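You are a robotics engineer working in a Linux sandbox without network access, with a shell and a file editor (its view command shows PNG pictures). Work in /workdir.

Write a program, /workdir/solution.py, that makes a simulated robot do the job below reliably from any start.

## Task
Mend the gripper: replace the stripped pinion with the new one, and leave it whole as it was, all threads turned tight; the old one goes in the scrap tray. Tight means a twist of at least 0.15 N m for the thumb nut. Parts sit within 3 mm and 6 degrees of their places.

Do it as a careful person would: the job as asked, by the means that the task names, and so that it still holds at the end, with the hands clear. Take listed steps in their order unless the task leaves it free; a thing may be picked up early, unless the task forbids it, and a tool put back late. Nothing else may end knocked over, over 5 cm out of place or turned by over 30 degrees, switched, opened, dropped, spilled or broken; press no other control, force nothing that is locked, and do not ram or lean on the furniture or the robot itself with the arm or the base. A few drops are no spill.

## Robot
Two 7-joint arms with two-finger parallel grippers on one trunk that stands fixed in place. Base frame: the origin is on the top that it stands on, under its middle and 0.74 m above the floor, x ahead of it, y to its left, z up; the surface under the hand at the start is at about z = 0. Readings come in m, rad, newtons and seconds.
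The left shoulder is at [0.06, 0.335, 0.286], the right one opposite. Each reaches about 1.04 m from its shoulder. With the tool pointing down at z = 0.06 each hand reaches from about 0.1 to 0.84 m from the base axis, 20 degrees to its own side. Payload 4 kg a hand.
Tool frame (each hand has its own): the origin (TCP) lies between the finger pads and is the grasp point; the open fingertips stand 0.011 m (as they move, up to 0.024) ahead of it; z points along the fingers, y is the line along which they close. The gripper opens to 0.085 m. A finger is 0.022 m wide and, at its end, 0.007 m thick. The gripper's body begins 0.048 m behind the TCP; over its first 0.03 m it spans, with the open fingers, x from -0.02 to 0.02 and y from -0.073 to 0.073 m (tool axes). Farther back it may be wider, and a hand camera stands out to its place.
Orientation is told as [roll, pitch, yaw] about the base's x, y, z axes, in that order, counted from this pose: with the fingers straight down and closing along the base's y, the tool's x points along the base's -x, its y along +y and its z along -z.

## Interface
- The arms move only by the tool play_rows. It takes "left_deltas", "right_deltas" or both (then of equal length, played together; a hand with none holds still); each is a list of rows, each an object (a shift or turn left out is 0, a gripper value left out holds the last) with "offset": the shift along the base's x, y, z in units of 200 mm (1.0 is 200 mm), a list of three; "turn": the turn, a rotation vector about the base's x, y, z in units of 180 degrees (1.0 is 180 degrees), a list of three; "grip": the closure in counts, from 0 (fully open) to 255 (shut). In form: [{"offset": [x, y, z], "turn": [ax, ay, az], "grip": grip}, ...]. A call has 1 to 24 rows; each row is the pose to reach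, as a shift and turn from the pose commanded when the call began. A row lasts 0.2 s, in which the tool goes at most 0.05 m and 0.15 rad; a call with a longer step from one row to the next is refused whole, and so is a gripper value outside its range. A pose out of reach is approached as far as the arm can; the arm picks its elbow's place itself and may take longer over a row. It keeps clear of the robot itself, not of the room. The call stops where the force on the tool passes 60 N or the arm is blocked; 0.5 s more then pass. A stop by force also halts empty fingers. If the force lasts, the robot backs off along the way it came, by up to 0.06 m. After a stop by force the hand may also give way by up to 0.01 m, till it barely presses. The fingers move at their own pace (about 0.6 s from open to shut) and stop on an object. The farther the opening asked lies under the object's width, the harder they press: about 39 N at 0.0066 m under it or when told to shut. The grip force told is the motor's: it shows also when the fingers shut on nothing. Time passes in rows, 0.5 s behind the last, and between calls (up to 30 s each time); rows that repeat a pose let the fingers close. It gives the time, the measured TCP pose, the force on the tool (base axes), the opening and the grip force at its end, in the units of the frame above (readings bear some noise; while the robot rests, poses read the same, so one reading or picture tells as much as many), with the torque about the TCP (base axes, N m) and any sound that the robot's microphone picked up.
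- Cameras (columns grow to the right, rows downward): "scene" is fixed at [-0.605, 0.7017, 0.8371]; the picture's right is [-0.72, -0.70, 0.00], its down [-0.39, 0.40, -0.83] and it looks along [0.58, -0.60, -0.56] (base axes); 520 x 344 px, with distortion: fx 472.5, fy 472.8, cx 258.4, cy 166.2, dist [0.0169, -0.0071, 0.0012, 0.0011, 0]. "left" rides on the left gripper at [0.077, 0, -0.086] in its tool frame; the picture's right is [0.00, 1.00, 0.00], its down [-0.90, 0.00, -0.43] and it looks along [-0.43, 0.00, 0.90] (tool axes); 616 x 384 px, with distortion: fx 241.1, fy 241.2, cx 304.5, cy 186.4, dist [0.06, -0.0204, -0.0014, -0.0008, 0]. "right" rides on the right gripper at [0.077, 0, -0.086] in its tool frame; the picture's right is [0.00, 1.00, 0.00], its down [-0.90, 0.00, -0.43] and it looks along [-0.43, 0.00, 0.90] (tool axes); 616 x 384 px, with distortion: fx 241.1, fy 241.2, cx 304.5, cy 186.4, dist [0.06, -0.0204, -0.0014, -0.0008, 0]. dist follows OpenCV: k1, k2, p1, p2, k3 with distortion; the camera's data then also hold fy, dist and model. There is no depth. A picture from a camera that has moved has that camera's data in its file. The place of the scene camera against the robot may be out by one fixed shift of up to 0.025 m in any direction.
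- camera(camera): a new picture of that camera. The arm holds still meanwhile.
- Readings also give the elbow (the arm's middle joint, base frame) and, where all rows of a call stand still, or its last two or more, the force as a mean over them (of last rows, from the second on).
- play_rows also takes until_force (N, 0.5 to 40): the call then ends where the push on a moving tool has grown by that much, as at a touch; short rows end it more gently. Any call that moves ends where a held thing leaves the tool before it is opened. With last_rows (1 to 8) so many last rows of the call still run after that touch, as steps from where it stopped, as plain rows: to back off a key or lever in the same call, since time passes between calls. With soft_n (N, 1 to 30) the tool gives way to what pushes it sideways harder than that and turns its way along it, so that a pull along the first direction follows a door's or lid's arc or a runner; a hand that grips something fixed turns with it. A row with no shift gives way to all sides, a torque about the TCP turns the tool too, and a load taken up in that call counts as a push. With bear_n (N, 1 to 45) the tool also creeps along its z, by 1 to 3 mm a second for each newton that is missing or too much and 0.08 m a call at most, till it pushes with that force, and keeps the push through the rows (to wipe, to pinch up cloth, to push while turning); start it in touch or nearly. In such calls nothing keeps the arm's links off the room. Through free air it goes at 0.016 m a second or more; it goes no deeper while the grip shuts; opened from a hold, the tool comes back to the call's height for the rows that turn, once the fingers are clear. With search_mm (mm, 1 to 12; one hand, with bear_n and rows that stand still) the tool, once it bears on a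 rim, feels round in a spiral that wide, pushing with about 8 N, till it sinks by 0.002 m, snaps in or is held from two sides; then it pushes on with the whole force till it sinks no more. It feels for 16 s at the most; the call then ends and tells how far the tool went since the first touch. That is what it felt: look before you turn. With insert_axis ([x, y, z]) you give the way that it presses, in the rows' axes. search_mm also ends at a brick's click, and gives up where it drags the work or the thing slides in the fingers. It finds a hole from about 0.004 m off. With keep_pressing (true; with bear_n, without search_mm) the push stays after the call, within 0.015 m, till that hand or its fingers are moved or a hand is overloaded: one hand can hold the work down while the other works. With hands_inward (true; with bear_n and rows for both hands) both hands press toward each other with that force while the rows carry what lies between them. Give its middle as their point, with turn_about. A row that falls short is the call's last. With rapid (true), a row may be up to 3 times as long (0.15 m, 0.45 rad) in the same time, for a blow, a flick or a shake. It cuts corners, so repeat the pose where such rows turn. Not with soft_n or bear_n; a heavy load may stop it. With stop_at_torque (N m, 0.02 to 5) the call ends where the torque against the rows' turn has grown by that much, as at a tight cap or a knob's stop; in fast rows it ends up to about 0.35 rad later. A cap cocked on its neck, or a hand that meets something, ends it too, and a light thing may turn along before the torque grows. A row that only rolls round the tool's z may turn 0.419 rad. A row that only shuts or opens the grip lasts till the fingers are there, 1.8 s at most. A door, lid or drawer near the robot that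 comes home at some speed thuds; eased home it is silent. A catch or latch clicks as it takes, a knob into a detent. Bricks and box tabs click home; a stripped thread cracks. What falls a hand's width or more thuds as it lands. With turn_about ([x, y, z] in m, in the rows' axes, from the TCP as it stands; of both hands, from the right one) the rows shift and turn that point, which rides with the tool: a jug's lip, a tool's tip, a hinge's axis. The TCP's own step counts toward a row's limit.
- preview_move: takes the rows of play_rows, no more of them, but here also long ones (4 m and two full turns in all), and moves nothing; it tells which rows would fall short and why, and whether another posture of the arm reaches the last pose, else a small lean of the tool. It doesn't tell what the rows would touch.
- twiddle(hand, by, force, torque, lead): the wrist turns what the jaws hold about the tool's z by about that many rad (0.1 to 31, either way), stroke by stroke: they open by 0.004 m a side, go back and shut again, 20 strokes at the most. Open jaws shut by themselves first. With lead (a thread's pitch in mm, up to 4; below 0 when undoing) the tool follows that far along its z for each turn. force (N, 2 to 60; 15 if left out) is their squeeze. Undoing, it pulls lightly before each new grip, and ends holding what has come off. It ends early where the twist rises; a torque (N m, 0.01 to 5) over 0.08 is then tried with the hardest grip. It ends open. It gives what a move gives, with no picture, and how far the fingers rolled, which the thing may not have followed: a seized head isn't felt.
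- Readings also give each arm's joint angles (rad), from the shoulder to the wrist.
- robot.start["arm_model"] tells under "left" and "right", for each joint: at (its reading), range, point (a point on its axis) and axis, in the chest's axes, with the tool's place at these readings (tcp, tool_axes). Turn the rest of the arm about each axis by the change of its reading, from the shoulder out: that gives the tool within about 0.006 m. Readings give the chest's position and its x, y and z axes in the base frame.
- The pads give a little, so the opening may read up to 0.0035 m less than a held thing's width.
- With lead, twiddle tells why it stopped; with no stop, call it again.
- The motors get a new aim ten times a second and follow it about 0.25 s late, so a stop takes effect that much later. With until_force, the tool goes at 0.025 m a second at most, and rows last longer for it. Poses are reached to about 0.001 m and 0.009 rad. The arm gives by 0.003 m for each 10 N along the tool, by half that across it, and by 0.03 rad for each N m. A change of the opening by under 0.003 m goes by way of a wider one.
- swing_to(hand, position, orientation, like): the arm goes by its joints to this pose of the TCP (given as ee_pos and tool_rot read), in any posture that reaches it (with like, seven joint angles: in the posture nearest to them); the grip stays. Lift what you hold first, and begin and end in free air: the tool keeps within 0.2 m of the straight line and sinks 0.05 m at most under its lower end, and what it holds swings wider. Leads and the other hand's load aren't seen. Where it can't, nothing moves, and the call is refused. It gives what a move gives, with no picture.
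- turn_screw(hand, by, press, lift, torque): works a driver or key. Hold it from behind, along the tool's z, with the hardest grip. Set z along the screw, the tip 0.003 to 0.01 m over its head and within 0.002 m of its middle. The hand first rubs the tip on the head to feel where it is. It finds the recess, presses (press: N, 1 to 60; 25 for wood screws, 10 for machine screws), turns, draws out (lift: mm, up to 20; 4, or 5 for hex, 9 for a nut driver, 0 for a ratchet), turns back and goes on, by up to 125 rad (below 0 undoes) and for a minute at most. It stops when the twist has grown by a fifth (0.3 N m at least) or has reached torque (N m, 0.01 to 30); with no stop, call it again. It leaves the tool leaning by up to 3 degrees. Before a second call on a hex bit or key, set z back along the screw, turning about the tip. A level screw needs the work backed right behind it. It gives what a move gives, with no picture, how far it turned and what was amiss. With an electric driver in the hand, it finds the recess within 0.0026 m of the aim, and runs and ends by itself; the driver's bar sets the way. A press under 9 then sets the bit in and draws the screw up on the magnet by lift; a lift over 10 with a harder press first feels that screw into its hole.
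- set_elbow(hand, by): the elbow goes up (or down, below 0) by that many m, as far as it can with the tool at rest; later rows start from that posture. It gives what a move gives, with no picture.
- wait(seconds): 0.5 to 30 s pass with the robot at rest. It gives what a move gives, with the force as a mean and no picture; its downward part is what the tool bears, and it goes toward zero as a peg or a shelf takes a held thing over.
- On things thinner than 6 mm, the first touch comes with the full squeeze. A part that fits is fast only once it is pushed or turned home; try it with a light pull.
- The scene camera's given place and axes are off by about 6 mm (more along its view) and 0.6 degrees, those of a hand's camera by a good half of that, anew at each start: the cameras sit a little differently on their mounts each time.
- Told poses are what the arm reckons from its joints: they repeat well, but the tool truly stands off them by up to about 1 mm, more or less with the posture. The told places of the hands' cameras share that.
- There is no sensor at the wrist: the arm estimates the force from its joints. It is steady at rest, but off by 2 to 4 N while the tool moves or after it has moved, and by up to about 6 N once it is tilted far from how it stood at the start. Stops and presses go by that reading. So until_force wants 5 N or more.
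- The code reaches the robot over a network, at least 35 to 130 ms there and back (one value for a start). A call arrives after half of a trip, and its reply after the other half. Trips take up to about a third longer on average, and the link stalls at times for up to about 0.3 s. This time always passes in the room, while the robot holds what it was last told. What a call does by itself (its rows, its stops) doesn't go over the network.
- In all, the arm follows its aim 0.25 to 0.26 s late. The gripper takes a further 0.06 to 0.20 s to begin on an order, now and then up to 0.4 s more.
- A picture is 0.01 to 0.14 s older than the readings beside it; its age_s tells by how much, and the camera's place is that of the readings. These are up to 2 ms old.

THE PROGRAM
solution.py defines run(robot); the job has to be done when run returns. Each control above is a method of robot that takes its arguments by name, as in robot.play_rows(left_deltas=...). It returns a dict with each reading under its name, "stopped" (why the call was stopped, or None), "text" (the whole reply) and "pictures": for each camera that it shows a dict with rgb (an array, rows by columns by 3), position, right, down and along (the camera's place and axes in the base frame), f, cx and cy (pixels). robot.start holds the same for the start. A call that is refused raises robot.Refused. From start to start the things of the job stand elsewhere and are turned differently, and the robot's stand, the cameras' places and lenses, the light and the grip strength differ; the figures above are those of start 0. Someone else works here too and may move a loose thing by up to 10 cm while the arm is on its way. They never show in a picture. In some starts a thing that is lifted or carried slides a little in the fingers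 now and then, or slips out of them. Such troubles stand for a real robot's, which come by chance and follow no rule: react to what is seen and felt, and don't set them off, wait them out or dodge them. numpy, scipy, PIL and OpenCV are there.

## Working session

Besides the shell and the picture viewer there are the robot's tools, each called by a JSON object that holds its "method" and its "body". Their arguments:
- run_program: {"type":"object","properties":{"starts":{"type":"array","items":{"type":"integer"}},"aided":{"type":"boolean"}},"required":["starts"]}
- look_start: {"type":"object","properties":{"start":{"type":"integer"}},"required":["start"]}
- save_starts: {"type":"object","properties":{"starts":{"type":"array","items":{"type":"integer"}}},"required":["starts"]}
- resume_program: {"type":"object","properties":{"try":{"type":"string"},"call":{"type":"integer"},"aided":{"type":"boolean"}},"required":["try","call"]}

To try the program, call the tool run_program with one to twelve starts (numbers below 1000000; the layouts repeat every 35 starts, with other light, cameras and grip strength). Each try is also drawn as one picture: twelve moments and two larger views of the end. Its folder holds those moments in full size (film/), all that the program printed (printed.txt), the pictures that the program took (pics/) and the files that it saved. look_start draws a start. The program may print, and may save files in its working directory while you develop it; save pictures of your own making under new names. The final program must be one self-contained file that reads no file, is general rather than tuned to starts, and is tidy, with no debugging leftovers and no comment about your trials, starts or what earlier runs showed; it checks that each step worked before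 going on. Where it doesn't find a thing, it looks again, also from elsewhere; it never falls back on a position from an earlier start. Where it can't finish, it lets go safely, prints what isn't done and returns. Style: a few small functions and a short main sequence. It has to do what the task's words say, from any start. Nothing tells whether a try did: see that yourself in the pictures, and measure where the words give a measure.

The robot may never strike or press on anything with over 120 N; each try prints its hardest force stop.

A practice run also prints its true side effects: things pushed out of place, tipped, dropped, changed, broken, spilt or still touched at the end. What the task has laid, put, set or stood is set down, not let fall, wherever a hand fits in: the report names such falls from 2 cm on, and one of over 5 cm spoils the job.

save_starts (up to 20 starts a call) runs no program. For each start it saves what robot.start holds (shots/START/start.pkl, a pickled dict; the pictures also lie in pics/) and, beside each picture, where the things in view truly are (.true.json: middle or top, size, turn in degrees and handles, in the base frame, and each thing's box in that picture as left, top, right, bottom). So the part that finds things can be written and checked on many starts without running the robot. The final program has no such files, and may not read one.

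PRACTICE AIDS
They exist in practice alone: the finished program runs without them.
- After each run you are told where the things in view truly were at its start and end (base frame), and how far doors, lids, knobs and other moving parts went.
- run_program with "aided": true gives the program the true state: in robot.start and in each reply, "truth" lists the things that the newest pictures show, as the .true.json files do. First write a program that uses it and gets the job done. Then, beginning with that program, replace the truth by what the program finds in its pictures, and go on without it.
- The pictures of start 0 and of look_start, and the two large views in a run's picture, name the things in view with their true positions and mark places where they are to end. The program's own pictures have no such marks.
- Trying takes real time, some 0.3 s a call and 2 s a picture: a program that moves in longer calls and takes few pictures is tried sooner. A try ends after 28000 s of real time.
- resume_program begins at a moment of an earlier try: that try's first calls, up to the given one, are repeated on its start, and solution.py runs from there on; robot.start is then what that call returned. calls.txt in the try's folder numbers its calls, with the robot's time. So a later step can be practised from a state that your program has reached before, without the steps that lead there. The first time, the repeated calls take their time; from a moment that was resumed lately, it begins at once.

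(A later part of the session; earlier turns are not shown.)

```bash
cd /workdir && cat src/g_plan.py src/h_bench.py
```

```text
# ------------------------------------------------------------------ choosing hand, grip and place

CARRY = 0.06       # how high over the table a part is carried, just clear of the gripper
ANY_TURN = np.arange(12) * np.pi / 6
TILTS = (0.0, 0.25, -0.25, 0.5, -0.5, 0.75, 1.0)
LEANS = (-0.75, 1.0)      # how far the hand can tilt over the table
PLAY = 0.004       # the gap between each finger and a part that is taken from a tight spot

# A way to hold a thing: the tool's pose in the thing's frame, and its tilt.
Hold = namedtuple("Hold", "thing tool tilt")
# A place for a thing, with the turns about the upright that are as good.
Site = namedtuple("Site", "pose turns")
# Who moves a thing, held how, from which pose to which.
Plan = namedtuple("Plan", "cost hand hold source goal")


def hold_of(thing, yaw=0.0, tilt=0.0):
    corner = -np.clip(tilt / 0.5, -1, 1) * 0.007
    tool = pointing_down(Z * (thing.grip.tips + (0.0105 - abs(corner)) * abs(np.sin(tilt))), yaw, tilt)
    deeper = 0.008 * max(abs(tilt) - 1, 0)
    return Hold(thing, tool.shifted(-tool.R @ (corner, 0, fingertip(thing.grip.width) - deeper)), tilt)


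def site_of(thing, pose):
    """Where a part lies, with the turns that change nothing about it."""
    return Site(pose, [0.0] if thing is COVER else ANY_TURN)


def seat_of(room, thing):
    turns = {COVER.name: [0.0]}.get(thing.name, ANY_TURN if thing in NUTS else ANY_TURN[[0, 6]])
    return Site(room.places[GRIPPER.name] @ upright(thing.seat), turns)


def pinch(room, hold, tool):
    """How near the open fingers come to whatever lies round the part."""
    reach, tip = hold.thing.grip.opening / 2 + 0.004, fingertip(hold.thing.grip.opening)
    points = tool.at(corners_of((-0.007, 0.007), (-reach, reach), [tip]))
    return np.exp(min(-(room.clutter_gaps(points, hold.thing.name).min() - 0.004) / 0.002, 2))


def qualms(room, hand, tool):
    """What it costs that the hand has failed to get near this pose before."""
    return 2 * sum(hand == h and length(tool.step_to(other) / np.repeat([0.12, 0.4], 3)) < 1 for h, other in room.refused)


def ease(room, site, options):
    """For each hand and hold: the least strain at the site, and the thing's pose that goes with it."""
    def cost(hand, hold, pose):
        tool = pose @ hold.tool
        cramped = pinch(room, hold, tool) if pose.p[2] < 0.002 else 0
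        return strain(room, hand, tool, backed(tool, 0.07)) + 0.4 * abs(hold.tilt) + qualms(room, hand, tool) + cramped

    poses = [site.pose.turned(turn * Z) for turn in site.turns]
    return [min(((cost(hand, hold, pose), pose) for pose in poses), key=cost_of) for hand, hold in options]


def reach_strain(room, hand, place):
    return min(strain(room, hand, facing_out(hand, place).turned(turn * Z)) for turn in (0, -1.2, 1.2))


def detour(room, hand, start, end):
    """What it costs if a part cannot be carried low and straight between two places."""
    way = np.linspace(start, end, 9)[1:-1] * (1, 1, 0) + (CARRY + 0.03) * Z
    return 0.7 * any(reach_strain(room, hand, place) > 2 * EASY for place in way)


def plans(room, thing, source, goals, tilts=TILTS, hands=tuple(SIDES)):
    """For each goal, the best way to move the thing there from its source."""
    options = [(hand, hold_of(thing, yaw, tilt)) for hand in hands for tilt in tilts
               for yaw in ((0, np.pi) if thing is COVER else (0,))]
    starts = sorted(zip(ease(room, source, options), options), key=lambda pair: pair[0][0])[:6]
    starts, options = zip(*starts)

    def best(goal):
        extra = {hand: detour(room, hand, source.pose.p, goal.pose.p) for hand in hands}
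        return min((Plan(max(start[0], end[0]) + 0.2 * (start[0] + end[0]) + extra[hand], hand, hold, start[1], end[1])
                    for (hand, hold), start, end in zip(options, starts, ease(room, goal, options))), key=cost_of)
    return [best(goal) for goal in goals]


def resting_places(room, thing, hand, most=5):
    """Free places near the gripper at which that hand works easily, the best first."""
    gripper = room.places[GRIPPER.name]
    places, space = GROUND[::4, ::4].reshape(-1, 3), room.room_at(thing.name)[::4, ::4].ravel() - thing.radius
    cost = np.exp(-np.maximum(space - 0.01, -0.04) / 0.011) + 5 * length(places - gripper.p)
    near = np.argsort(cost)[:200]
    places, cost = places[near], cost[near]
    cost += [reach_strain(room, hand, place + 0.04 * Z) for place in places]
    cost += azimuth(hand, places.T) < azimuth(hand, MAST)
    found = []
    for place in places[np.argsort(cost)]:
        if len(found) < most and all(length(place - site.pose.p) > 0.05 for site in found):
            found.append(Site(upright(place, gripper.yaw), ANY_TURN))
    return found


def best_plan(options, source):
    """The plan of least strain, where a short way counts too."""
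    return min(options, key=lambda plan: plan.cost + 2 * length(plan.goal.p - source.p))


def look_pose(gripper, turn):
    """From here the hand's camera sees the whole gripper, and the fingers close across its cover."""
    tool = gripper @ pointing_down(0.115 * Z, turn)
    return tool.shifted(-0.033 * tool.R[:, 0])


def stance(room, hand):
    """The strain of working on the gripper with this hand, and from which of its two ends."""
    gripper = room.places[GRIPPER.name]
    return min((strain(room, hand, look_pose(gripper, turn), gripper @ pointing_down(0.055 * Z, turn))
                + max(sweep(room, hand, gripper.at(nut.seat) + 0.028 * Z)[0] for nut in NUTS), turn)
               for turn in (0.0, np.pi))


def sweep(room, hand, place):
    """The easiest sweep of the wrist at this place: its cost, the yaw of its middle and its width."""
    yaws = np.arange(24) * np.pi / 12
    tools = [pointing_down(place, yaw) for yaw in yaws]
    each = np.array([strain(room, hand, tool) + 3 * max(abs(twist(hand, tool)) - 2.1, 0) for tool in tools])
    options = []
    for half, extra in (6, 0.0), (4, 0.3), (3, 0.6):
        worst = np.max([np.roll(each, k) for k in range(-half, half + 1)], axis=0)
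        options.append((worst.min() + extra, yaws[worst.argmin()], half * 0.5))
    return min(options)


def rest_pose(room, hand, joints):
    """Where an idle arm waits: out to its side, as far as the room allows."""
    def cost(direction):
        there, posture = best_posture(room, hand, outward(hand, direction, 0.28))
        return there + joint_way(room, hand, joints, posture)[0] + 0.5 * abs(direction - np.pi / 2)
    return outward(hand, min(np.arange(-1.2, 2.5, 0.2), key=cost), 0.28)


def viewpoints(room, place):
    """Ways to carry a hand's camera round a place in the air: their cost, the hand and three poses."""
    for hand in SIDES:
        for shift in corners_of(*[(0, -0.07, 0.07)] * 2, [0]):
            cost, middle, width = sweep(room, hand, place + shift)
            tools = [pointing_down(place + shift, middle + share * width) for share in (-0.5, 0, 0.5)]
            yield cost + qualms(room, hand, tools[0]) + 6 * length(shift), hand, tools


def snag(room, thing, tool):
    """How far the fingers, coming down round a part, would cut into a margin about what lies near."""
    inner = thing.grip.width / 2 + PLAY
    points = tool.at(corners_of((-0.011, 0, 0.011), (-inner - 0.008, -inner, inner, inner + 0.008),
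                                fingertip(2 * inner) - np.arange(0.003, 0.05, 0.009)))
    return max(0.004 - np.minimum(room.clutter_gaps(points, thing.name), points[:, 2] + 0.002).min(), 0)


def any_holds(thing):
    """Holds from all round a part: anywhere along the cover, and from below by a knurl or by teeth."""
    wheel = thing if thing in (COVER, *NUTS) else thing._replace(grip=BY_THE_TEETH)
    overturned = Pose(2 * (wheel.grip.tips + 0.003) * Z, TOOL_DOWN)
    for yaw in ANY_TURN[::6 if thing is COVER else 1]:
        for tilt in np.linspace(-1.5, 1.5, 13):
            tool = hold_of(thing, yaw, tilt).tool
            if thing is COVER:
                yield from (Hold(thing, tool.shifted(along * X), tilt) for along in (-0.04, -0.028, 0, 0.028, 0.04))
            else:
                yield Hold(thing, tool, tilt)
                yield Hold(wheel, overturned @ hold_of(wheel, yaw, tilt).tool, wrapped(tilt + np.pi))


def righted(hold):
    """The hold as seen from the table, with the part as upright as the hand can lean, and room for doubt under it."""
    lean = np.clip(hold.tilt, *LEANS)
    turn = spin((lean - hold.tilt) * hold.tool.R[:, 1])
    points = np.vstack(hold.thing.solid) @ turn.T
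    rest = Pose(-np.r_[points.mean(0)[:2], points[:, 2].min() - 0.01], turn)
    return Hold(hold.thing, rest @ hold.tool, lean)


def rescue_plan(room, thing, pose):
    """The hand, its pose and the hold by which to take a part that lies askew, to set it down more upright."""
    def cost(option):
        hand, tool, hold = option
        remains = abs(hold.tilt - np.clip(hold.tilt, *LEANS))
        return (strain(room, hand, tool, backed(tool, 0.06)) + qualms(room, hand, tool) + remains
                + 400 * snag(room, hold.thing, tool) + 0.4 * (np.pi - tool.tilt) + 8 * length(hold.tool.p[:2]))

    if thing is not COVER:
        pose = Pose(pose.p, spin(np.arctan2(pose.R[1, 2], pose.R[0, 2]) * Z) @ spin(pose.tilt * Y))
    options = [(hand, pose @ hold.tool, hold) for hold in any_holds(thing) for hand in SIDES
               if (pose @ hold.tool).tilt > 2]
    if not options:
        raise Setback(f"the {thing.name} cannot be gripped as it lies")
    return min(options, key=cost)


# ------------------------------------------------------------------ finding and moving things

class Bench:
    """The two arms, and what they know of the things on the table."""

    def __init__(self, robot):
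        self.robot, self.room = robot, Room()
        self.places = self.room.places
        self.arms = {hand: Arm(robot, hand, self.room) for hand in SIDES}
        self.fitted = {part.name for part in (*NUTS, COVER, OLD_PINION)}
        self.parked, self.blanks = set(), []
        self.fitter = self.end = None

    def use(self, hand):
        """That arm, with the other one out of its way."""
        for other in self.arms.values():
            if other.hand != hand and other.hand not in self.parked:
                other.swing(rest_pose(self.room, other.hand, other.joints))
                self.parked.add(other.hand)
        self.parked.discard(hand)
        return self.arms[hand]

    def scene(self):
        return View(self.robot.camera(camera="scene")["pictures"]["scene"], doubt=0.01)

    def survey(self):
        """Look over the table with every camera, and choose the hand that works on the gripper."""
        arms = sorted(self.arms.values(), key=lambda arm: SIDES[arm.hand] * arm.pose.p[1])
        views = {arm: [arm.look()] for arm in arms}
        fixed = [self.scene()]
        for arm in arms:
            arm.move(arm.pose.shifted(max(HIGH - arm.pose.p[2], 0) * Z), slack=0.15)
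        for x, y, z, tilt in (0.30, 0.19, 0.40, 0.0), (0.14, 0.17, 0.42, -0.15):
            for arm in arms:
                arm.swing(pointing_down((x, SIDES[arm.hand] * y, z), np.pi, tilt))
                views[arm].append(arm.look())
        for arm in arms:
            arm.calibrate(views[arm])
        self.parked.clear()
        views = sum(views.values(), fixed + [self.scene()])
        for thing in GRIPPER, TRAY, NEW_PINION:
            self.find(thing, chain([views], self.look_round()))
            self.room.learn(views)
        _, self.end, self.fitter = min((*stance(self.room, hand), hand) for hand in SIDES)

    def look_round(self):
        """Ever new pictures, from all round."""
        for direction in -0.9, -1.7, 0.0, -2.5, 0.9:
            for hand in SIDES:
                if strain(self.room, hand, outward(hand, direction, 0.22)) < 2 * EASY:
                    with suppress(Unreachable):
                        self.use(hand).swing(outward(hand, direction, 0.22))
                    yield [self.arms[hand].look(), self.scene()]

    def look_over(self, place):
        """Pictures from round a place: near ones, then wide ones."""
        for height in 0.125, 0.28:
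            _, hand, tools = min(viewpoints(self.room, place + height * Z),
                                 key=lambda way: way[0] + (way[1] in self.parked))
            arm, views = self.use(hand), []
            with suppress(Unreachable):
                for tool in tools:
                    (arm.roll_to if views else arm.travel)(tool)
                    views.append(arm.look())
            yield views or [arm.look()]

    def find(self, thing, looks, cells=True):
        """Locate the thing in the first of these sets of pictures to show it plainly, or else in them all."""
        def rounds(seen=()):
            for views in looks:
                self.room.learn(views)
                seen = *seen, *views
                yield views, PLAIN.get(thing.colour, FAINT)
            yield seen, FAINT

        misses = sum(length(GROUND - place) < 0.03 for name, place in self.blanks if name == thing.name)
        for views, least in rounds():
            for pose in sightings(views, thing, cells & (misses < 2) & self.room.possible(thing), least):
                self.places[thing.name] = pose
                return
        raise Setback(f"the {thing.name} was not found")

    def search(self, thing, was):
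        """Look for a thing that has left its place, nearby at first."""
        self.find(thing, chain(self.look_over(was.p), self.look_round()), length(GROUND - was.p) < 0.35)
        self.places[thing.name] = least_turned(thing, self.places[thing.name], was)

    def sight(self, arm, thing):
        """Note where the hand's camera shows the thing now. Gives how far that is from where it was."""
        view, was = arm.look(), self.places[thing.name]
        pose = spot(view, thing, was, self.room.possible(thing))
        if pose is None:
            self.blanks.append((thing.name, was.p))
            self.search(thing, was)
            return np.inf
        self.places[thing.name] = pose
        self.room.learn([view])
        return length(pose.p - was.p)

    def inspect(self):
        """Bring the working hand over the gripper and see exactly how that stands."""
        for _ in range(5):
            arm = self.use(self.fitter)
            arm.travel(look_pose(self.places[GRIPPER.name], self.end))
            if self.sight(arm, GRIPPER) < 0.012:
                return arm
        raise Setback("the gripper could not be made out")

    def hover(self, arm, tool, height):
        """Go over a pose on the gripper and make sure that this still stands where it was seen."""
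        arm.travel(tool.shifted(height * Z))
        view, was = arm.look(), self.places[GRIPPER.name]
        pose = pin_down(view, GRIPPER, was)
        if pose is None or length(pose.p - was.p) > 0.0045 or abs(wrapped(pose.yaw - was.yaw)) > 0.04:
            raise Setback("the gripper is not where it was")

    def approach(self, thing, goals, **limits):
        """Bring a hand close to a part on the table, in a way that suits one of the goals."""
        for _ in range(6):
            pose = self.places[thing.name]
            plan = best_plan(plans(self.room, thing, site_of(thing, pose), goals, **limits), pose)
            if plan.cost > HOPELESS:
                self.blanks += 2 * [(thing.name, pose.p)]
                self.search(thing, upright(self.places[GRIPPER.name].p, pose.yaw))
                continue
            arm, turn = self.use(plan.hand), pose.inverse() @ plan.source

            def tool():
                return self.places[thing.name] @ turn @ plan.hold.tool
            arm.open(thing.grip.opening)
            arm.travel(backed(tool(), 0.08))
            if self.sight(arm, thing) < 0.025:
                arm.move(backed(tool(), 0.045))
                if self.sight(arm, thing) < 0.005:
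                    return arm, plan, tool()
                self.withdraw(arm)
        raise Setback(f"the {thing.name} could not be made out")

    def fetch(self, thing, goals, **limits):
        """Pick a part up from the table. Gives the arm that holds it and the pose to put it in."""
        arm, plan, tool = self.approach(thing, goals, **limits)
        self.pick(arm, plan.hold, tool)
        return arm, plan.goal

    def pick(self, arm, hold, tool):
        arm.move(backed(tool, 0.03))
        if arm.feel(tool) > 0.003:
            raise Setback(f"something is in the way of the {hold.thing.name}")
        arm.grasp(hold)
        self.lift(arm)

    def lift(self, arm):
        self.places.pop(arm.held.thing.name, None)
        self.fitted.discard(arm.held.thing.name)
        height = (arm.pose @ arm.held.tool.inverse()).p[2]
        arm.move(arm.pose.shifted(max(CARRY - height, 0) * Z), pace=0.006 if height > 0.01 else 0.02)

    def set_down(self, arm, pose):
        thing, tool = arm.held.thing, pose @ arm.held.tool
        arm.travel(tool.shifted((CARRY - pose.p[2]) * Z))
        arm.move(tool.shifted(0.03 * Z))
        if arm.feel(tool.shifted(-0.02 * Z)) > 0.028:
            self.room.free &= length(GROUND - pose.p) > thing.radius
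            raise Setback(f"something is in the way of the {thing.name}")
        self.places[thing.name] = pose
        self.let_go(arm, thing.grip.width + 0.012)

    def put_aside(self, arm, goals=None):
        """Set the held part down at the easiest of some places, by default on the table nearby."""
        def cost(option):
            step = arm.pose.step_to(option[1] @ arm.held.tool)
            return option[0] + 4 * length(step[:3]) + 0.05 * length(step[3:])

        goals = goals or resting_places(self.room, arm.held.thing, arm.hand)
        self.set_down(arm, min((ease(self.room, goal, [(arm.hand, arm.held)])[0] for goal in goals), key=cost)[1])

    def let_go(self, arm, opening):
        arm.open(opening)
        self.withdraw(arm)

    def withdraw(self, arm):
        """Draw the hand back from the work, or straight up where there is no room behind it."""
        if arm.pose.p[2] < 0.1:
            goal = backed(arm.pose, min(0.11 - arm.pose.p[2], 0.06))
            arm.move(goal, pace=0.02, slack=0.07)
            if arm.pose.p[2] < goal.p[2] - 0.01:
                arm.move(arm.pose.shifted(0.05 * Z), pace=0.02, slack=0.06)

    def tidy(self):
        """After a setback: empty the hands, take them off the work, and find what has gone astray."""
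        self.blanks.clear()
        for arm in self.arms.values():
            if arm.held:
                self.lift(arm)
                self.put_aside(arm)
            elif arm.pose.p[2] < 0.1:
                self.let_go(arm, arm.opening + 0.008)
        for name, was in list(self.room.astray.items()):
            self.recover(PARTS[name], was)

    def recover(self, thing, was):
        """Find a part that has fallen, and see to it that it stands upright on the table."""
        for _ in range(8):
            pose = self.locate(thing, was.p)
            if pose is None:
                self.search(thing, was)
                pose = self.places.pop(thing.name)
            elif length((pose.p - was.p)[:2]) < 0.03:
                clear = self.room.clutter_gaps(pose.grounded().at(np.vstack(thing.solid)), None).min() > 0.004
                if clear and pose.tilt < 0.3 and pose.p[2] < 0.008:
                    self.places[thing.name] = least_turned(thing, pose.grounded(), was)
                    del self.room.astray[thing.name]
                    return
                pose = self.rescue(thing, least_turned(thing, pose, was))
            self.room.astray[thing.name] = was = least_turned(thing, pose.grounded(), was)
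        raise Setback(f"the {thing.name} does not come to stand upright")

    def locate(self, thing, place):
        """The pose of a part that lies near a place, any way up; None if it does not show."""
        self.places.pop(thing.name, None)
        allowed = (length(GROUND - place) < 0.25) & (np.minimum.reduce(self.room.gaps(GROUND + 0.015 * Z)) > 0.008)
        on_top = self.places[GRIPPER.name].at(corners_of(*[np.linspace(-0.06, 0.06, 6)] * 2, [0.04]))
        for views in self.look_over(place):
            pose = thing is NEW_PINION and standing(views, thing, on_top)
            for body in self.lookalikes(thing):
                for view in views:
                    view.hide(body)
            middle = triangulate(views, thing, allowed)
            pose = pose or thing is not COVER and standing(views, thing, [middle]) or lying(views, thing, middle)
            if pose and self.room.bears(thing, pose):
                return pose
        return None

    def lookalikes(self, thing):
        """The corners of the bodies that have the part's colour: the gripper's housing, or the other nut."""
        if thing is NEW_PINION:
            for low, high in BLOCKS[GRIPPER.name]:
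                yield self.places[GRIPPER.name].at(np.maximum(corners_of(*zip(low - 0.002, high)), (-1, -1, 0)))
        for twin in NUTS if thing in NUTS else ():
            pose = seat_of(self.room, twin).pose if twin.name in self.fitted else self.places.get(twin.name)
            if pose:
                yield pose.at(*solid(ring(15, 0, 20)))

    def rescue(self, thing, pose):
        """Take a part as it lies and set it down on the table, as upright as may be. Gives its new place."""
        hand, tool, hold = rescue_plan(self.room, thing, pose)
        note(None, f"rescue {hand} tilt {hold.tilt:.2f} w {hold.thing.grip.width} x {hold.tool.p[0]:.3f} lean {np.pi - tool.tilt:.2f} snag {snag(self.room, hold.thing, tool):.4f}")
        arm, opening = self.use(hand), hold.thing.grip.width + 2 * PLAY
        arm.open(opening)
        try:
            arm.travel(backed(tool, 0.03).shifted(0.05 * Z))
        except Unreachable:
            return pose
        arm.move(backed(tool, 0.03))
        if arm.feel(tool) > 0.001:
            arm.move(backed(arm.pose, 0.001))
        if not arm.shuts_on(hold.thing):
            self.room.refused.append((hand, tool))
            self.let_go(arm, opening)
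            return pose
        arm.held = righted(hold)
        arm.move(arm.pose.shifted((CARRY + 0.015 - pose.p[2] / 2) * Z), pace=0.008)
        self.put_aside(arm)
        return self.places[thing.name]
```

```bash
cd /workdir && cat src/i_job.py src/z_debug.py; cat lg.sh; cat rs.sh
```

```text
# ------------------------------------------------------------------ the thumb nuts

PITCH, TURNS = 0.001, 6
THREAD = PITCH * TURNS
NUT_OPENING = 0.036


def over_stud(bench, nut, way):
    """The tool's pose on the seated nut at the start of a long stroke that way round, and the stroke's angle."""
    place = bench.places[GRIPPER.name].at(nut.seat) + hold_of(nut).tool.p
    _, middle, width = sweep(bench.room, bench.fitter, place)
    return pointing_down(place, middle + way * width / 2), width


def across_cover(room, hand, nut):
    """The tool's pose on the seated nut for short strokes; across the cover the fingers pass the pinion's hub."""
    def cost(yaw):
        tools = [seat @ hold_of(nut, yaw + turn).tool for turn in (-0.6, 0, 0.6)]
        wound = max(abs(twist(hand, tool)) for tool in tools)
        return strain(room, hand, *tools) + 4 * max(wound - 2.5, 0) + 0.1 * wound + 1.5 * np.sin(yaw) ** 2

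    seat = seat_of(room, nut).pose
    return seat @ hold_of(nut, min(np.arange(24) * np.pi / 12, key=cost)).tool


def confirm(bench, view, thing, pose):
    """Make sure that the picture shows the part where it belongs."""
    if top_shows(view, thing, pose) < 0.4:
        bench.fitted.discard(thing.name)
        bench.room.astray[thing.name] = pose.grounded()
        raise Setback(f"the {thing.name} is not where it should be")


def straddle(bench, nut):
    """Put the open fingers round a nut on its stud."""
    arm = bench.inspect()
    confirm(bench, arm.view, nut, seat_of(bench.room, nut).pose.shifted(0.002 * Z))
    tool = across_cover(bench.room, arm.hand, nut)
    arm.open(NUT_OPENING)
    bench.hover(arm, tool, 0.03)
    if arm.feel(tool) > 0.003:
        raise Setback(f"something is in the way of the {nut.name}")
    return arm, tool


def screwed(tool, angle):
    """A pose carried along the thread by a clockwise turn."""
    return tool.turned(-angle * Z).shifted(-PITCH * angle / (2 * np.pi) * Z)


def wrench(arm, nut, tool, angle, **limit):
    """A slow, hard stroke about a pose. Gives its stop, if any.

    The hand bears down so that the gripper stays put, as hard as the strength of its grip can spare.
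    """
    arm.roll_to(tool.turned(angle / 2 * Z))
    arm.shut_on(nut)
    push = np.clip(0.8 * (arm.reading("grip_force") - 24), 1, 14)
    stop = arm.play([screwed(arm.pose, turn) for turn in np.r_[0, 0, np.linspace(0, angle, 21)]], bear_n=push, **limit)
    arm.open(NUT_OPENING)
    arm.move(arm.pose.shifted(0.01 * Z))
    return stop


def run_thread(bench, arm, nut, turns):
    """Spin a loose nut down its whole thread, or up if the turns are negative, in long strokes.

    The first stroke is a quarter turn, so that the next grip centres the nut on the wrist's axis.
    """
    way = np.sign(turns)
    tool, width = over_stud(bench, nut, way)
    ends = np.r_[0, np.linspace(way * np.pi / 2, 2 * np.pi * turns, int(2 * np.pi * abs(turns) / width) + 2)]
    for start, end in zip(ends, ends[1:]):
        height = THREAD * (way > 0) - PITCH * start / (2 * np.pi)
        arm.roll_to(tool.shifted(min(height, THREAD) * Z))
        arm.shut_on(nut)
        arm.move(*[screwed(arm.pose, turn) for turn in np.linspace(0, end - start, 25)[1:]])
        arm.open(NUT_OPENING)


def unscrew(bench, nut):
    if nut.name in bench.fitted:
        arm, across = straddle(bench, nut)
        wrench(arm, nut, across, -1.1)
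        run_thread(bench, arm, nut, -TURNS - 0.5)
        arm.roll_to(across.shifted(THREAD * Z))
        arm.grasp(hold_of(nut))
        arm.move(across.shifted((THREAD + 0.012) * Z), pace=0.004)
        if not pin_down(arm.look(), GRIPPER, bench.places[GRIPPER.name]):
            arm.move(across.shifted(THREAD * Z), pace=0.004)
            arm.open(NUT_OPENING)
            raise Setback(f"the {nut.name} does not come off")
        bench.lift(arm)
        bench.put_aside(arm)


def check_in_hand(view, hold):
    """Make sure that the picture shows the held part as the fingers took it."""
    thing, pose = hold.thing, view.tool @ hold.tool.inverse()
    view.open[:] = 1
    seen, _ = fit([view], thing.fine[-1:] if thing.period else thing.fine, pose, on_table(0.005, 0))
    if thing.period:
        seen, _ = fit([view], thing.fine, seen, on_table(0, thing.period / 2))
    note(None, f"in hand {((seen.p - pose.p) @ view.tool.R * 1000).round(1)} {seen.yaw - pose.yaw:.2f}")
    if length(seen.p - pose.p) > 0.0022 or abs(wrapped(seen.yaw - pose.yaw)) > 0.08:
        raise Setback(f"the {thing.name} has slid in the fingers")


def screw_on(bench, nut):
    """Put the nut on its stud and spin it nearly home."""
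    arm, _ = bring(bench, nut)
    tool, _ = over_stud(bench, nut, 1)
    bench.hover(arm, tool, CARRY - nut.seat[2])
    check_in_hand(arm.view, arm.held)
    if arm.feel(tool.shifted((THREAD - 0.003) * Z), force=5) > 0.006:
        raise Setback(f"the {nut.name} does not go on its stud")
    arm.held = None
    bench.fitted.add(nut.name)
    run_thread(bench, arm, nut, TURNS - 0.2)
    bench.withdraw(arm)


def tighten(bench, nut):
    """Turn the nut hard until its resistance has stopped three strokes, since the torque reads noisily."""
    if nut.name not in bench.fitted:
        screw_on(bench, nut)
    arm, tool = straddle(bench, nut)
    stops = 0
    for _ in range(16):
        stops += bool(wrench(arm, nut, tool, 1.1, stop_at_torque=0.3))
        if stops == 3:
            return bench.withdraw(arm)
    raise Setback(f"the {nut.name} does not get tight")


# ------------------------------------------------------------------ the cover and the pinions

def lift_out(bench, thing, opening):
    arm = bench.inspect()
    hold = hold_of(thing, bench.end)
    tool = seat_of(bench.room, thing).pose @ hold.tool
    arm.open(opening)
    bench.hover(arm, tool, 0.04)
    bench.pick(arm, hold, tool)
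    return arm


def remove_cover(bench):
    if COVER.name in bench.fitted:
        bench.put_aside(lift_out(bench, COVER, 0.052))


def tray_site(room):
    return Site(upright(room.places[TRAY.name].p + TRAY_FLOOR * Z), ANY_TURN)


def take_old_pinion(bench):
    """Get the old pinion into a hand that reaches the tray, by way of the table if need be."""
    room, tray = bench.room, tray_site(bench.room)
    if OLD_PINION.name in bench.fitted:
        arm = lift_out(bench, OLD_PINION, 0.028)
        direct = ease(room, tray, [(arm.hand, arm.held)])[0][0] + detour(room, arm.hand, arm.pose.p, tray.pose.p)
        if direct < EASY:
            return arm
        onward = {plans(room, OLD_PINION, site, [tray])[0].cost: site
                  for site in resting_places(room, OLD_PINION, arm.hand, 8)}
        if direct < min(onward):
            return arm
        bench.put_aside(arm, [site for cost, site in onward.items() if cost < min(onward) + 0.3])
    return bench.fetch(OLD_PINION, [tray])[0]


def scrap_pinion(bench):
    arm = take_old_pinion(bench)
    for _ in range(4):
        pose = ease(bench.room, tray_site(bench.room), [(arm.hand, arm.held)])[0][1]
        bench.use(arm.hand).travel((pose @ arm.held.tool).shifted(CARRY * Z))
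        if bench.sight(arm, TRAY) < 0.02:
            pose = upright(tray_site(bench.room).pose.p, pose.yaw)
            bench.set_down(arm, pose)
            return confirm(bench, arm.look(), OLD_PINION, pose)
    raise Setback("the tray could not be made out")


def bring(bench, thing):
    """Take a part in the working hand, by way of a place in its reach if need be."""
    bench.inspect()
    room, limits = bench.room, dict(tilts=[0.0], hands=[bench.fitter])
    for _ in range(2):
        source = site_of(thing, bench.places[thing.name])
        direct = plans(room, thing, source, [seat_of(room, thing)], **limits)[0].cost
        if direct > 1.4 * EASY:
            stages = resting_places(room, thing, bench.fitter)
            if min(plans(room, thing, source, stages), key=cost_of).cost < direct - 0.3:
                bench.set_down(*bench.fetch(thing, stages))
    return bench.fetch(thing, [seat_of(room, thing)], **limits)


def wriggles(arm, thing):
    """Ever stronger ways to coax a part into its seat, each after it was felt not to have gone in."""
    yield
    yield arm.play([arm.pose] * 4, bear_n=8)
    for angle in (0.1, 0.2) if thing is NEW_PINION else ():
        yield arm.play([arm.pose.turned(angle * k * Z) for k in (0.5, 1, 0.5, 0, -0.5, -1, -0.5, 0)], bear_n=6)
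    yield arm.play([arm.pose] * 3, bear_n=8, search_mm=3)


def insert(bench, thing, opening, slack):
    """Fit a part, which counts as in once it is less than `slack` short of its seat."""
    if thing.name in bench.fitted:
        return
    arm, seat = bring(bench, thing)
    tool = seat @ arm.held.tool
    bench.hover(arm, tool, CARRY - thing.seat[2])
    if thing is NEW_PINION:
        check_in_hand(arm.view, arm.held)
    arm.move(tool.shifted(0.022 * Z))
    for _ in wriggles(arm, thing):
        short = arm.feel(arm.pose.shifted((tool.p[2] - 0.008 - arm.pose.p[2]) * Z)) - 0.008
        note(None, f"short {short * 1000:.1f}")
        if short < slack:
            arm.move(arm.pose.shifted(0.0008 * Z))
            bench.fitted.add(thing.name)
            return bench.let_go(arm, opening)
    raise Setback(f"the {thing.name} does not go in")


def finish(bench):
    arm = bench.inspect()
    arm.move(arm.perch(arm.pose))


# ------------------------------------------------------------------ the job

STEPS = [("look over the table", Bench.survey),
         *[(f"take off the {nut.name}", unscrew, nut) for nut in NUTS],
         ("take off the cover", remove_cover),
         ("put the old pinion in the scrap tray", scrap_pinion),
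         ("fit the new pinion", insert, NEW_PINION, 0.028, 0.003),
         ("put the cover back", insert, COVER, 0.052, 0.007),
         *[(f"screw the {nut.name} tight", tighten, nut) for nut in NUTS],
         ("look at the work", finish)]


def attempt(bench, step, *arguments, tries=5):
    """Do a step, and after a setback tidy up and begin it again. Tells whether it was done."""
    for count in range(tries):
        try:
            if count:
                bench.tidy()
            step(bench, *arguments)
            return True
        except Setback as setback:
            print("Setback:", setback)
            note(bench, f"SETBACK {setback}")
    return False


def run(robot):
    bench = Bench(robot)
    for index, (name, step, *arguments) in enumerate(STEPS):
        note(bench, name)
        if not attempt(bench, step, *arguments):
            bench.room.astray.clear()
            attempt(bench, Bench.tidy, tries=2)
            print("Not done:", "; ".join(name for name, *_ in STEPS[index:]))
            return
    print("The gripper is mended.")


# ---- development only
import pickle, time, traceback, sys
_LOG = open('log.txt', 'w'); _SHOTS = []; _T = {}; _STATE = {'step': '', 't': 0, 'n': 0}
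def log(*a):
    print(*a, file=_LOG); _LOG.flush()
def note(bench, name):
    if bench is None: return log('    ', name)
    _STATE['step'] = name; _STATE['bench'] = bench
    log(f"==== {name} t={_STATE['t']} cpu={time.process_time():.0f} fitter={bench.fitter}")
def _fmt(t):
    c = t.get('centre') or t.get('top')
    return f"{t['name'][:8]}{c} y{t.get('yaw') or 0:.0f}" + (f" T{t['tilt']}" if t.get('tilt') else '')
_DROPS = 0
_RNG = None
def _drop(robot, k):
    global _RNG
    b = _STATE['bench']; hand = 'left' if 'left_deltas' in k else 'right'; arm = b.arms[hand]; rows = k[hand + '_deltas']
    if _RNG is None: _RNG = np.random.default_rng(int(abs(robot.start['left_ee_pos'][0]) * 1e4) + _DROPS)
    key = arm.held and (arm.held.thing.name, 'new pinion' in b.fitted)
    if key and key not in _STATE.setdefault('dropped', set()) and 'grip' not in rows[0] and 'bear_n' not in k:
        for i, row in enumerate(rows[:20]):
            p = arm.pose.p + 0.2 * np.array(row['offset']); z = p[2] - arm.held.tool.p[2]
            d = length(p[:2] - b.places['gripper'].p[:2]); t = length(p[:2] - b.places['scrap tray'].p[:2])
            rate = 0 if z < 0.012 or (d < 0.04 and z < arm.held.thing.seat[2] + 0.012) else 0.25 if 0.035 < d < 0.08 else 0.07 if d < 0.08 or t < 0.07 else 0.03
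            if _RNG.random() < rate:
                _STATE['dropped'].add(key)
                rows = (rows + [rows[-1]] * 4)[:i + 4]
                c = int(255 * (1 - (arm.held.thing.grip.width + 0.006) / 0.085))
                rows = [dict(r, grip=c) if j >= i - 1 else r for j, r in enumerate(rows)]
                log('  DROP', key, 'd', round(d, 3), 'z', round(z, 3))
                robot.play_rows(**{**k, hand + '_deltas': rows})
                return robot.play_rows(**{hand + '_deltas': [{'grip': 255}]})
    return robot.play_rows(**k)
class _Robot:
    def __init__(s, r): s._r = r; s.start = r.start; s.Refused = r.Refused
    def __getattr__(s, name):
        f = getattr(s._r, name)
        def g(**k):
            try: r = _drop(s._r, k) if name == 'play_rows' and _DROPS else f(**k)
            except s._r.Refused as e:
                log('  REFUSED', name, str(e)[:300]); raise
            _STATE['n'] += 1
            _STATE['t'] = r.get('time', _STATE['t'])
            if name == 'camera':
                _STATE['truth'] = r.get('truth'); _STATE['pic'] = r['pictures'][k['camera']]
                log(f"  #{_STATE['n']} pic {k['camera']}", *[_fmt(t) for t in r.get('truth', []) if t['name'] not in ('leaflet', 'calculator', 'hex key set', 'safety goggles') and 'centre' in t])
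            elif name == 'preview_move':
                bad = [v for kk, v in r.items() if 'fall short' in kk]
                if bad: log('  preview short', str(bad)[:200])
            else:
                h = k.get('hand') or ('left' if 'left_deltas' in k else 'right')
                opts = {a: b for a, b in k.items() if a not in ('left_deltas', 'right_deltas', 'hand', 'position', 'orientation', 'like')}
                ex = {a: b for a, b in r.items() if not a.startswith(('left_', 'right_', 'chest')) and a not in ('text', 'truth', 'pictures', 'time') and b is not None and 'joints allow' not in a}
                log(f"  #{_STATE['n']} t{r['time']} {name[:5]} {h[0]} {opts or ''} p{r[h+'_ee_pos']} r{r[h+'_tool_rot']} w{r[h+'_gripper_width']} g{r[h+'_grip_force']:.0f} F{r[h+'_contact_force']} Mz{r[h+'_moment'][2]} q {np.round(r[h+'_joint angles'][4:], 1)} e{r[h+'_elbow'][2]:.2f}", str(ex)[:330] if ex else '')
            return r
        return g
_look = Arm.look
def _look2(self):
    v = _look(self)
    if True:
        b = _STATE.get('bench')
        _SHOTS.append(dict(n=_STATE['n'], step=_STATE['step'], hand=self.hand, pic={**_STATE['pic']}, camera=tuple(v.camera), tool=tuple(getattr(v, 'tool', v.camera)), open=np.packbits(v.open > 0.5),
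            opening=self.opening, truth=_STATE.get('truth'), held=self.held and (self.held.thing.name, tuple(self.held.tool)), places={k: tuple(p) for k, p in b.places.items()}))
    return v
Arm.look = _look2
_spot = spot
def spot(view, thing, guess, allowed, *a, **k):
    p = _spot(view, thing, guess, allowed, *a, **k)
    if _SHOTS: _SHOTS[-1]['spot'] = (thing.name, tuple(guess), p and tuple(p))
    log('     spot', thing.name, guess.p.round(4), '->', p and f'{p.p.round(4)} {np.degrees(p.yaw):.1f}')
    return p
_wrench = wrench
def wrench(arm, *a, **k):
    r = _wrench(arm, *a, **k)
    log('     wrench', a[2], k)
    if a[2] > 0: arm.robot.camera(camera=arm.hand)
    return r
_run = run
_NOSPIN = 0
def run(robot):
    try:
        _run(_Robot(robot))
    except Exception:
        traceback.print_exc(file=_LOG); print(traceback.format_exc()[-600:])
    log('end', _STATE['t'], 'cpu', time.process_time()); print('t', _STATE['t'], 'cpu', round(time.process_time()))
    b = _STATE['bench']
    pickle.dump(dict(shots=_SHOTS, free=np.packbits(b.room.free), leaflet=b.room.leaflet and tuple(b.room.leaflet), wall=b.room.wall), open('D.pkl', 'wb'))
#!/bin/bash
# lg.sh run start from-pattern nlines width
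f=$(ls -d runs/$1*_start$2)/log.txt
sed -n "/$3/,\$p" $f | grep -v ' pic ' | sed -E "s/'stopped': //; s/stopped in row [0-9]+ \((left|right) hand\): the force on the tool changed.*/FORCE/; s/ \(1 is at the shoulder\)//g; s/; another posture of the arm reaches the last pose/ AP/; s/play_ //; s/, /,/g; s/0\././g" | awk '/preview short/{n++; if(n>1) next} !/preview short/{n=0} {print}' | { if [ "${4:0:1}" = "-" ]; then tail -n ${4:1}; else head -n ${4:-30}; fi; } | cut -c1-${5:-200}
#!/bin/bash
# rs.sh run start : compact recovery log
grep -E 'TOSS|LOCATE|rescue|RESULT|SETBACK' runs/$1*_start$2/log.txt | sed -E 's/ +/ /g; s/first thumb //; s/LOCATE /L /; s/ t=.*//; s/\[ ?2[5-9]\. -?[01]\. 47\.\] T0//; s/\.([] ])/\1/g; s/rescue /> /; s/snag 0.0000//; s/(left|right) tilt/\1/' | tr '\n' '|' | sed -E 's/\| TOSS/\nTOSS/g; s/\| L /\n   /g; s/ (nut|cover|old pinion|new pinion) \[/ [/g'; echo
```

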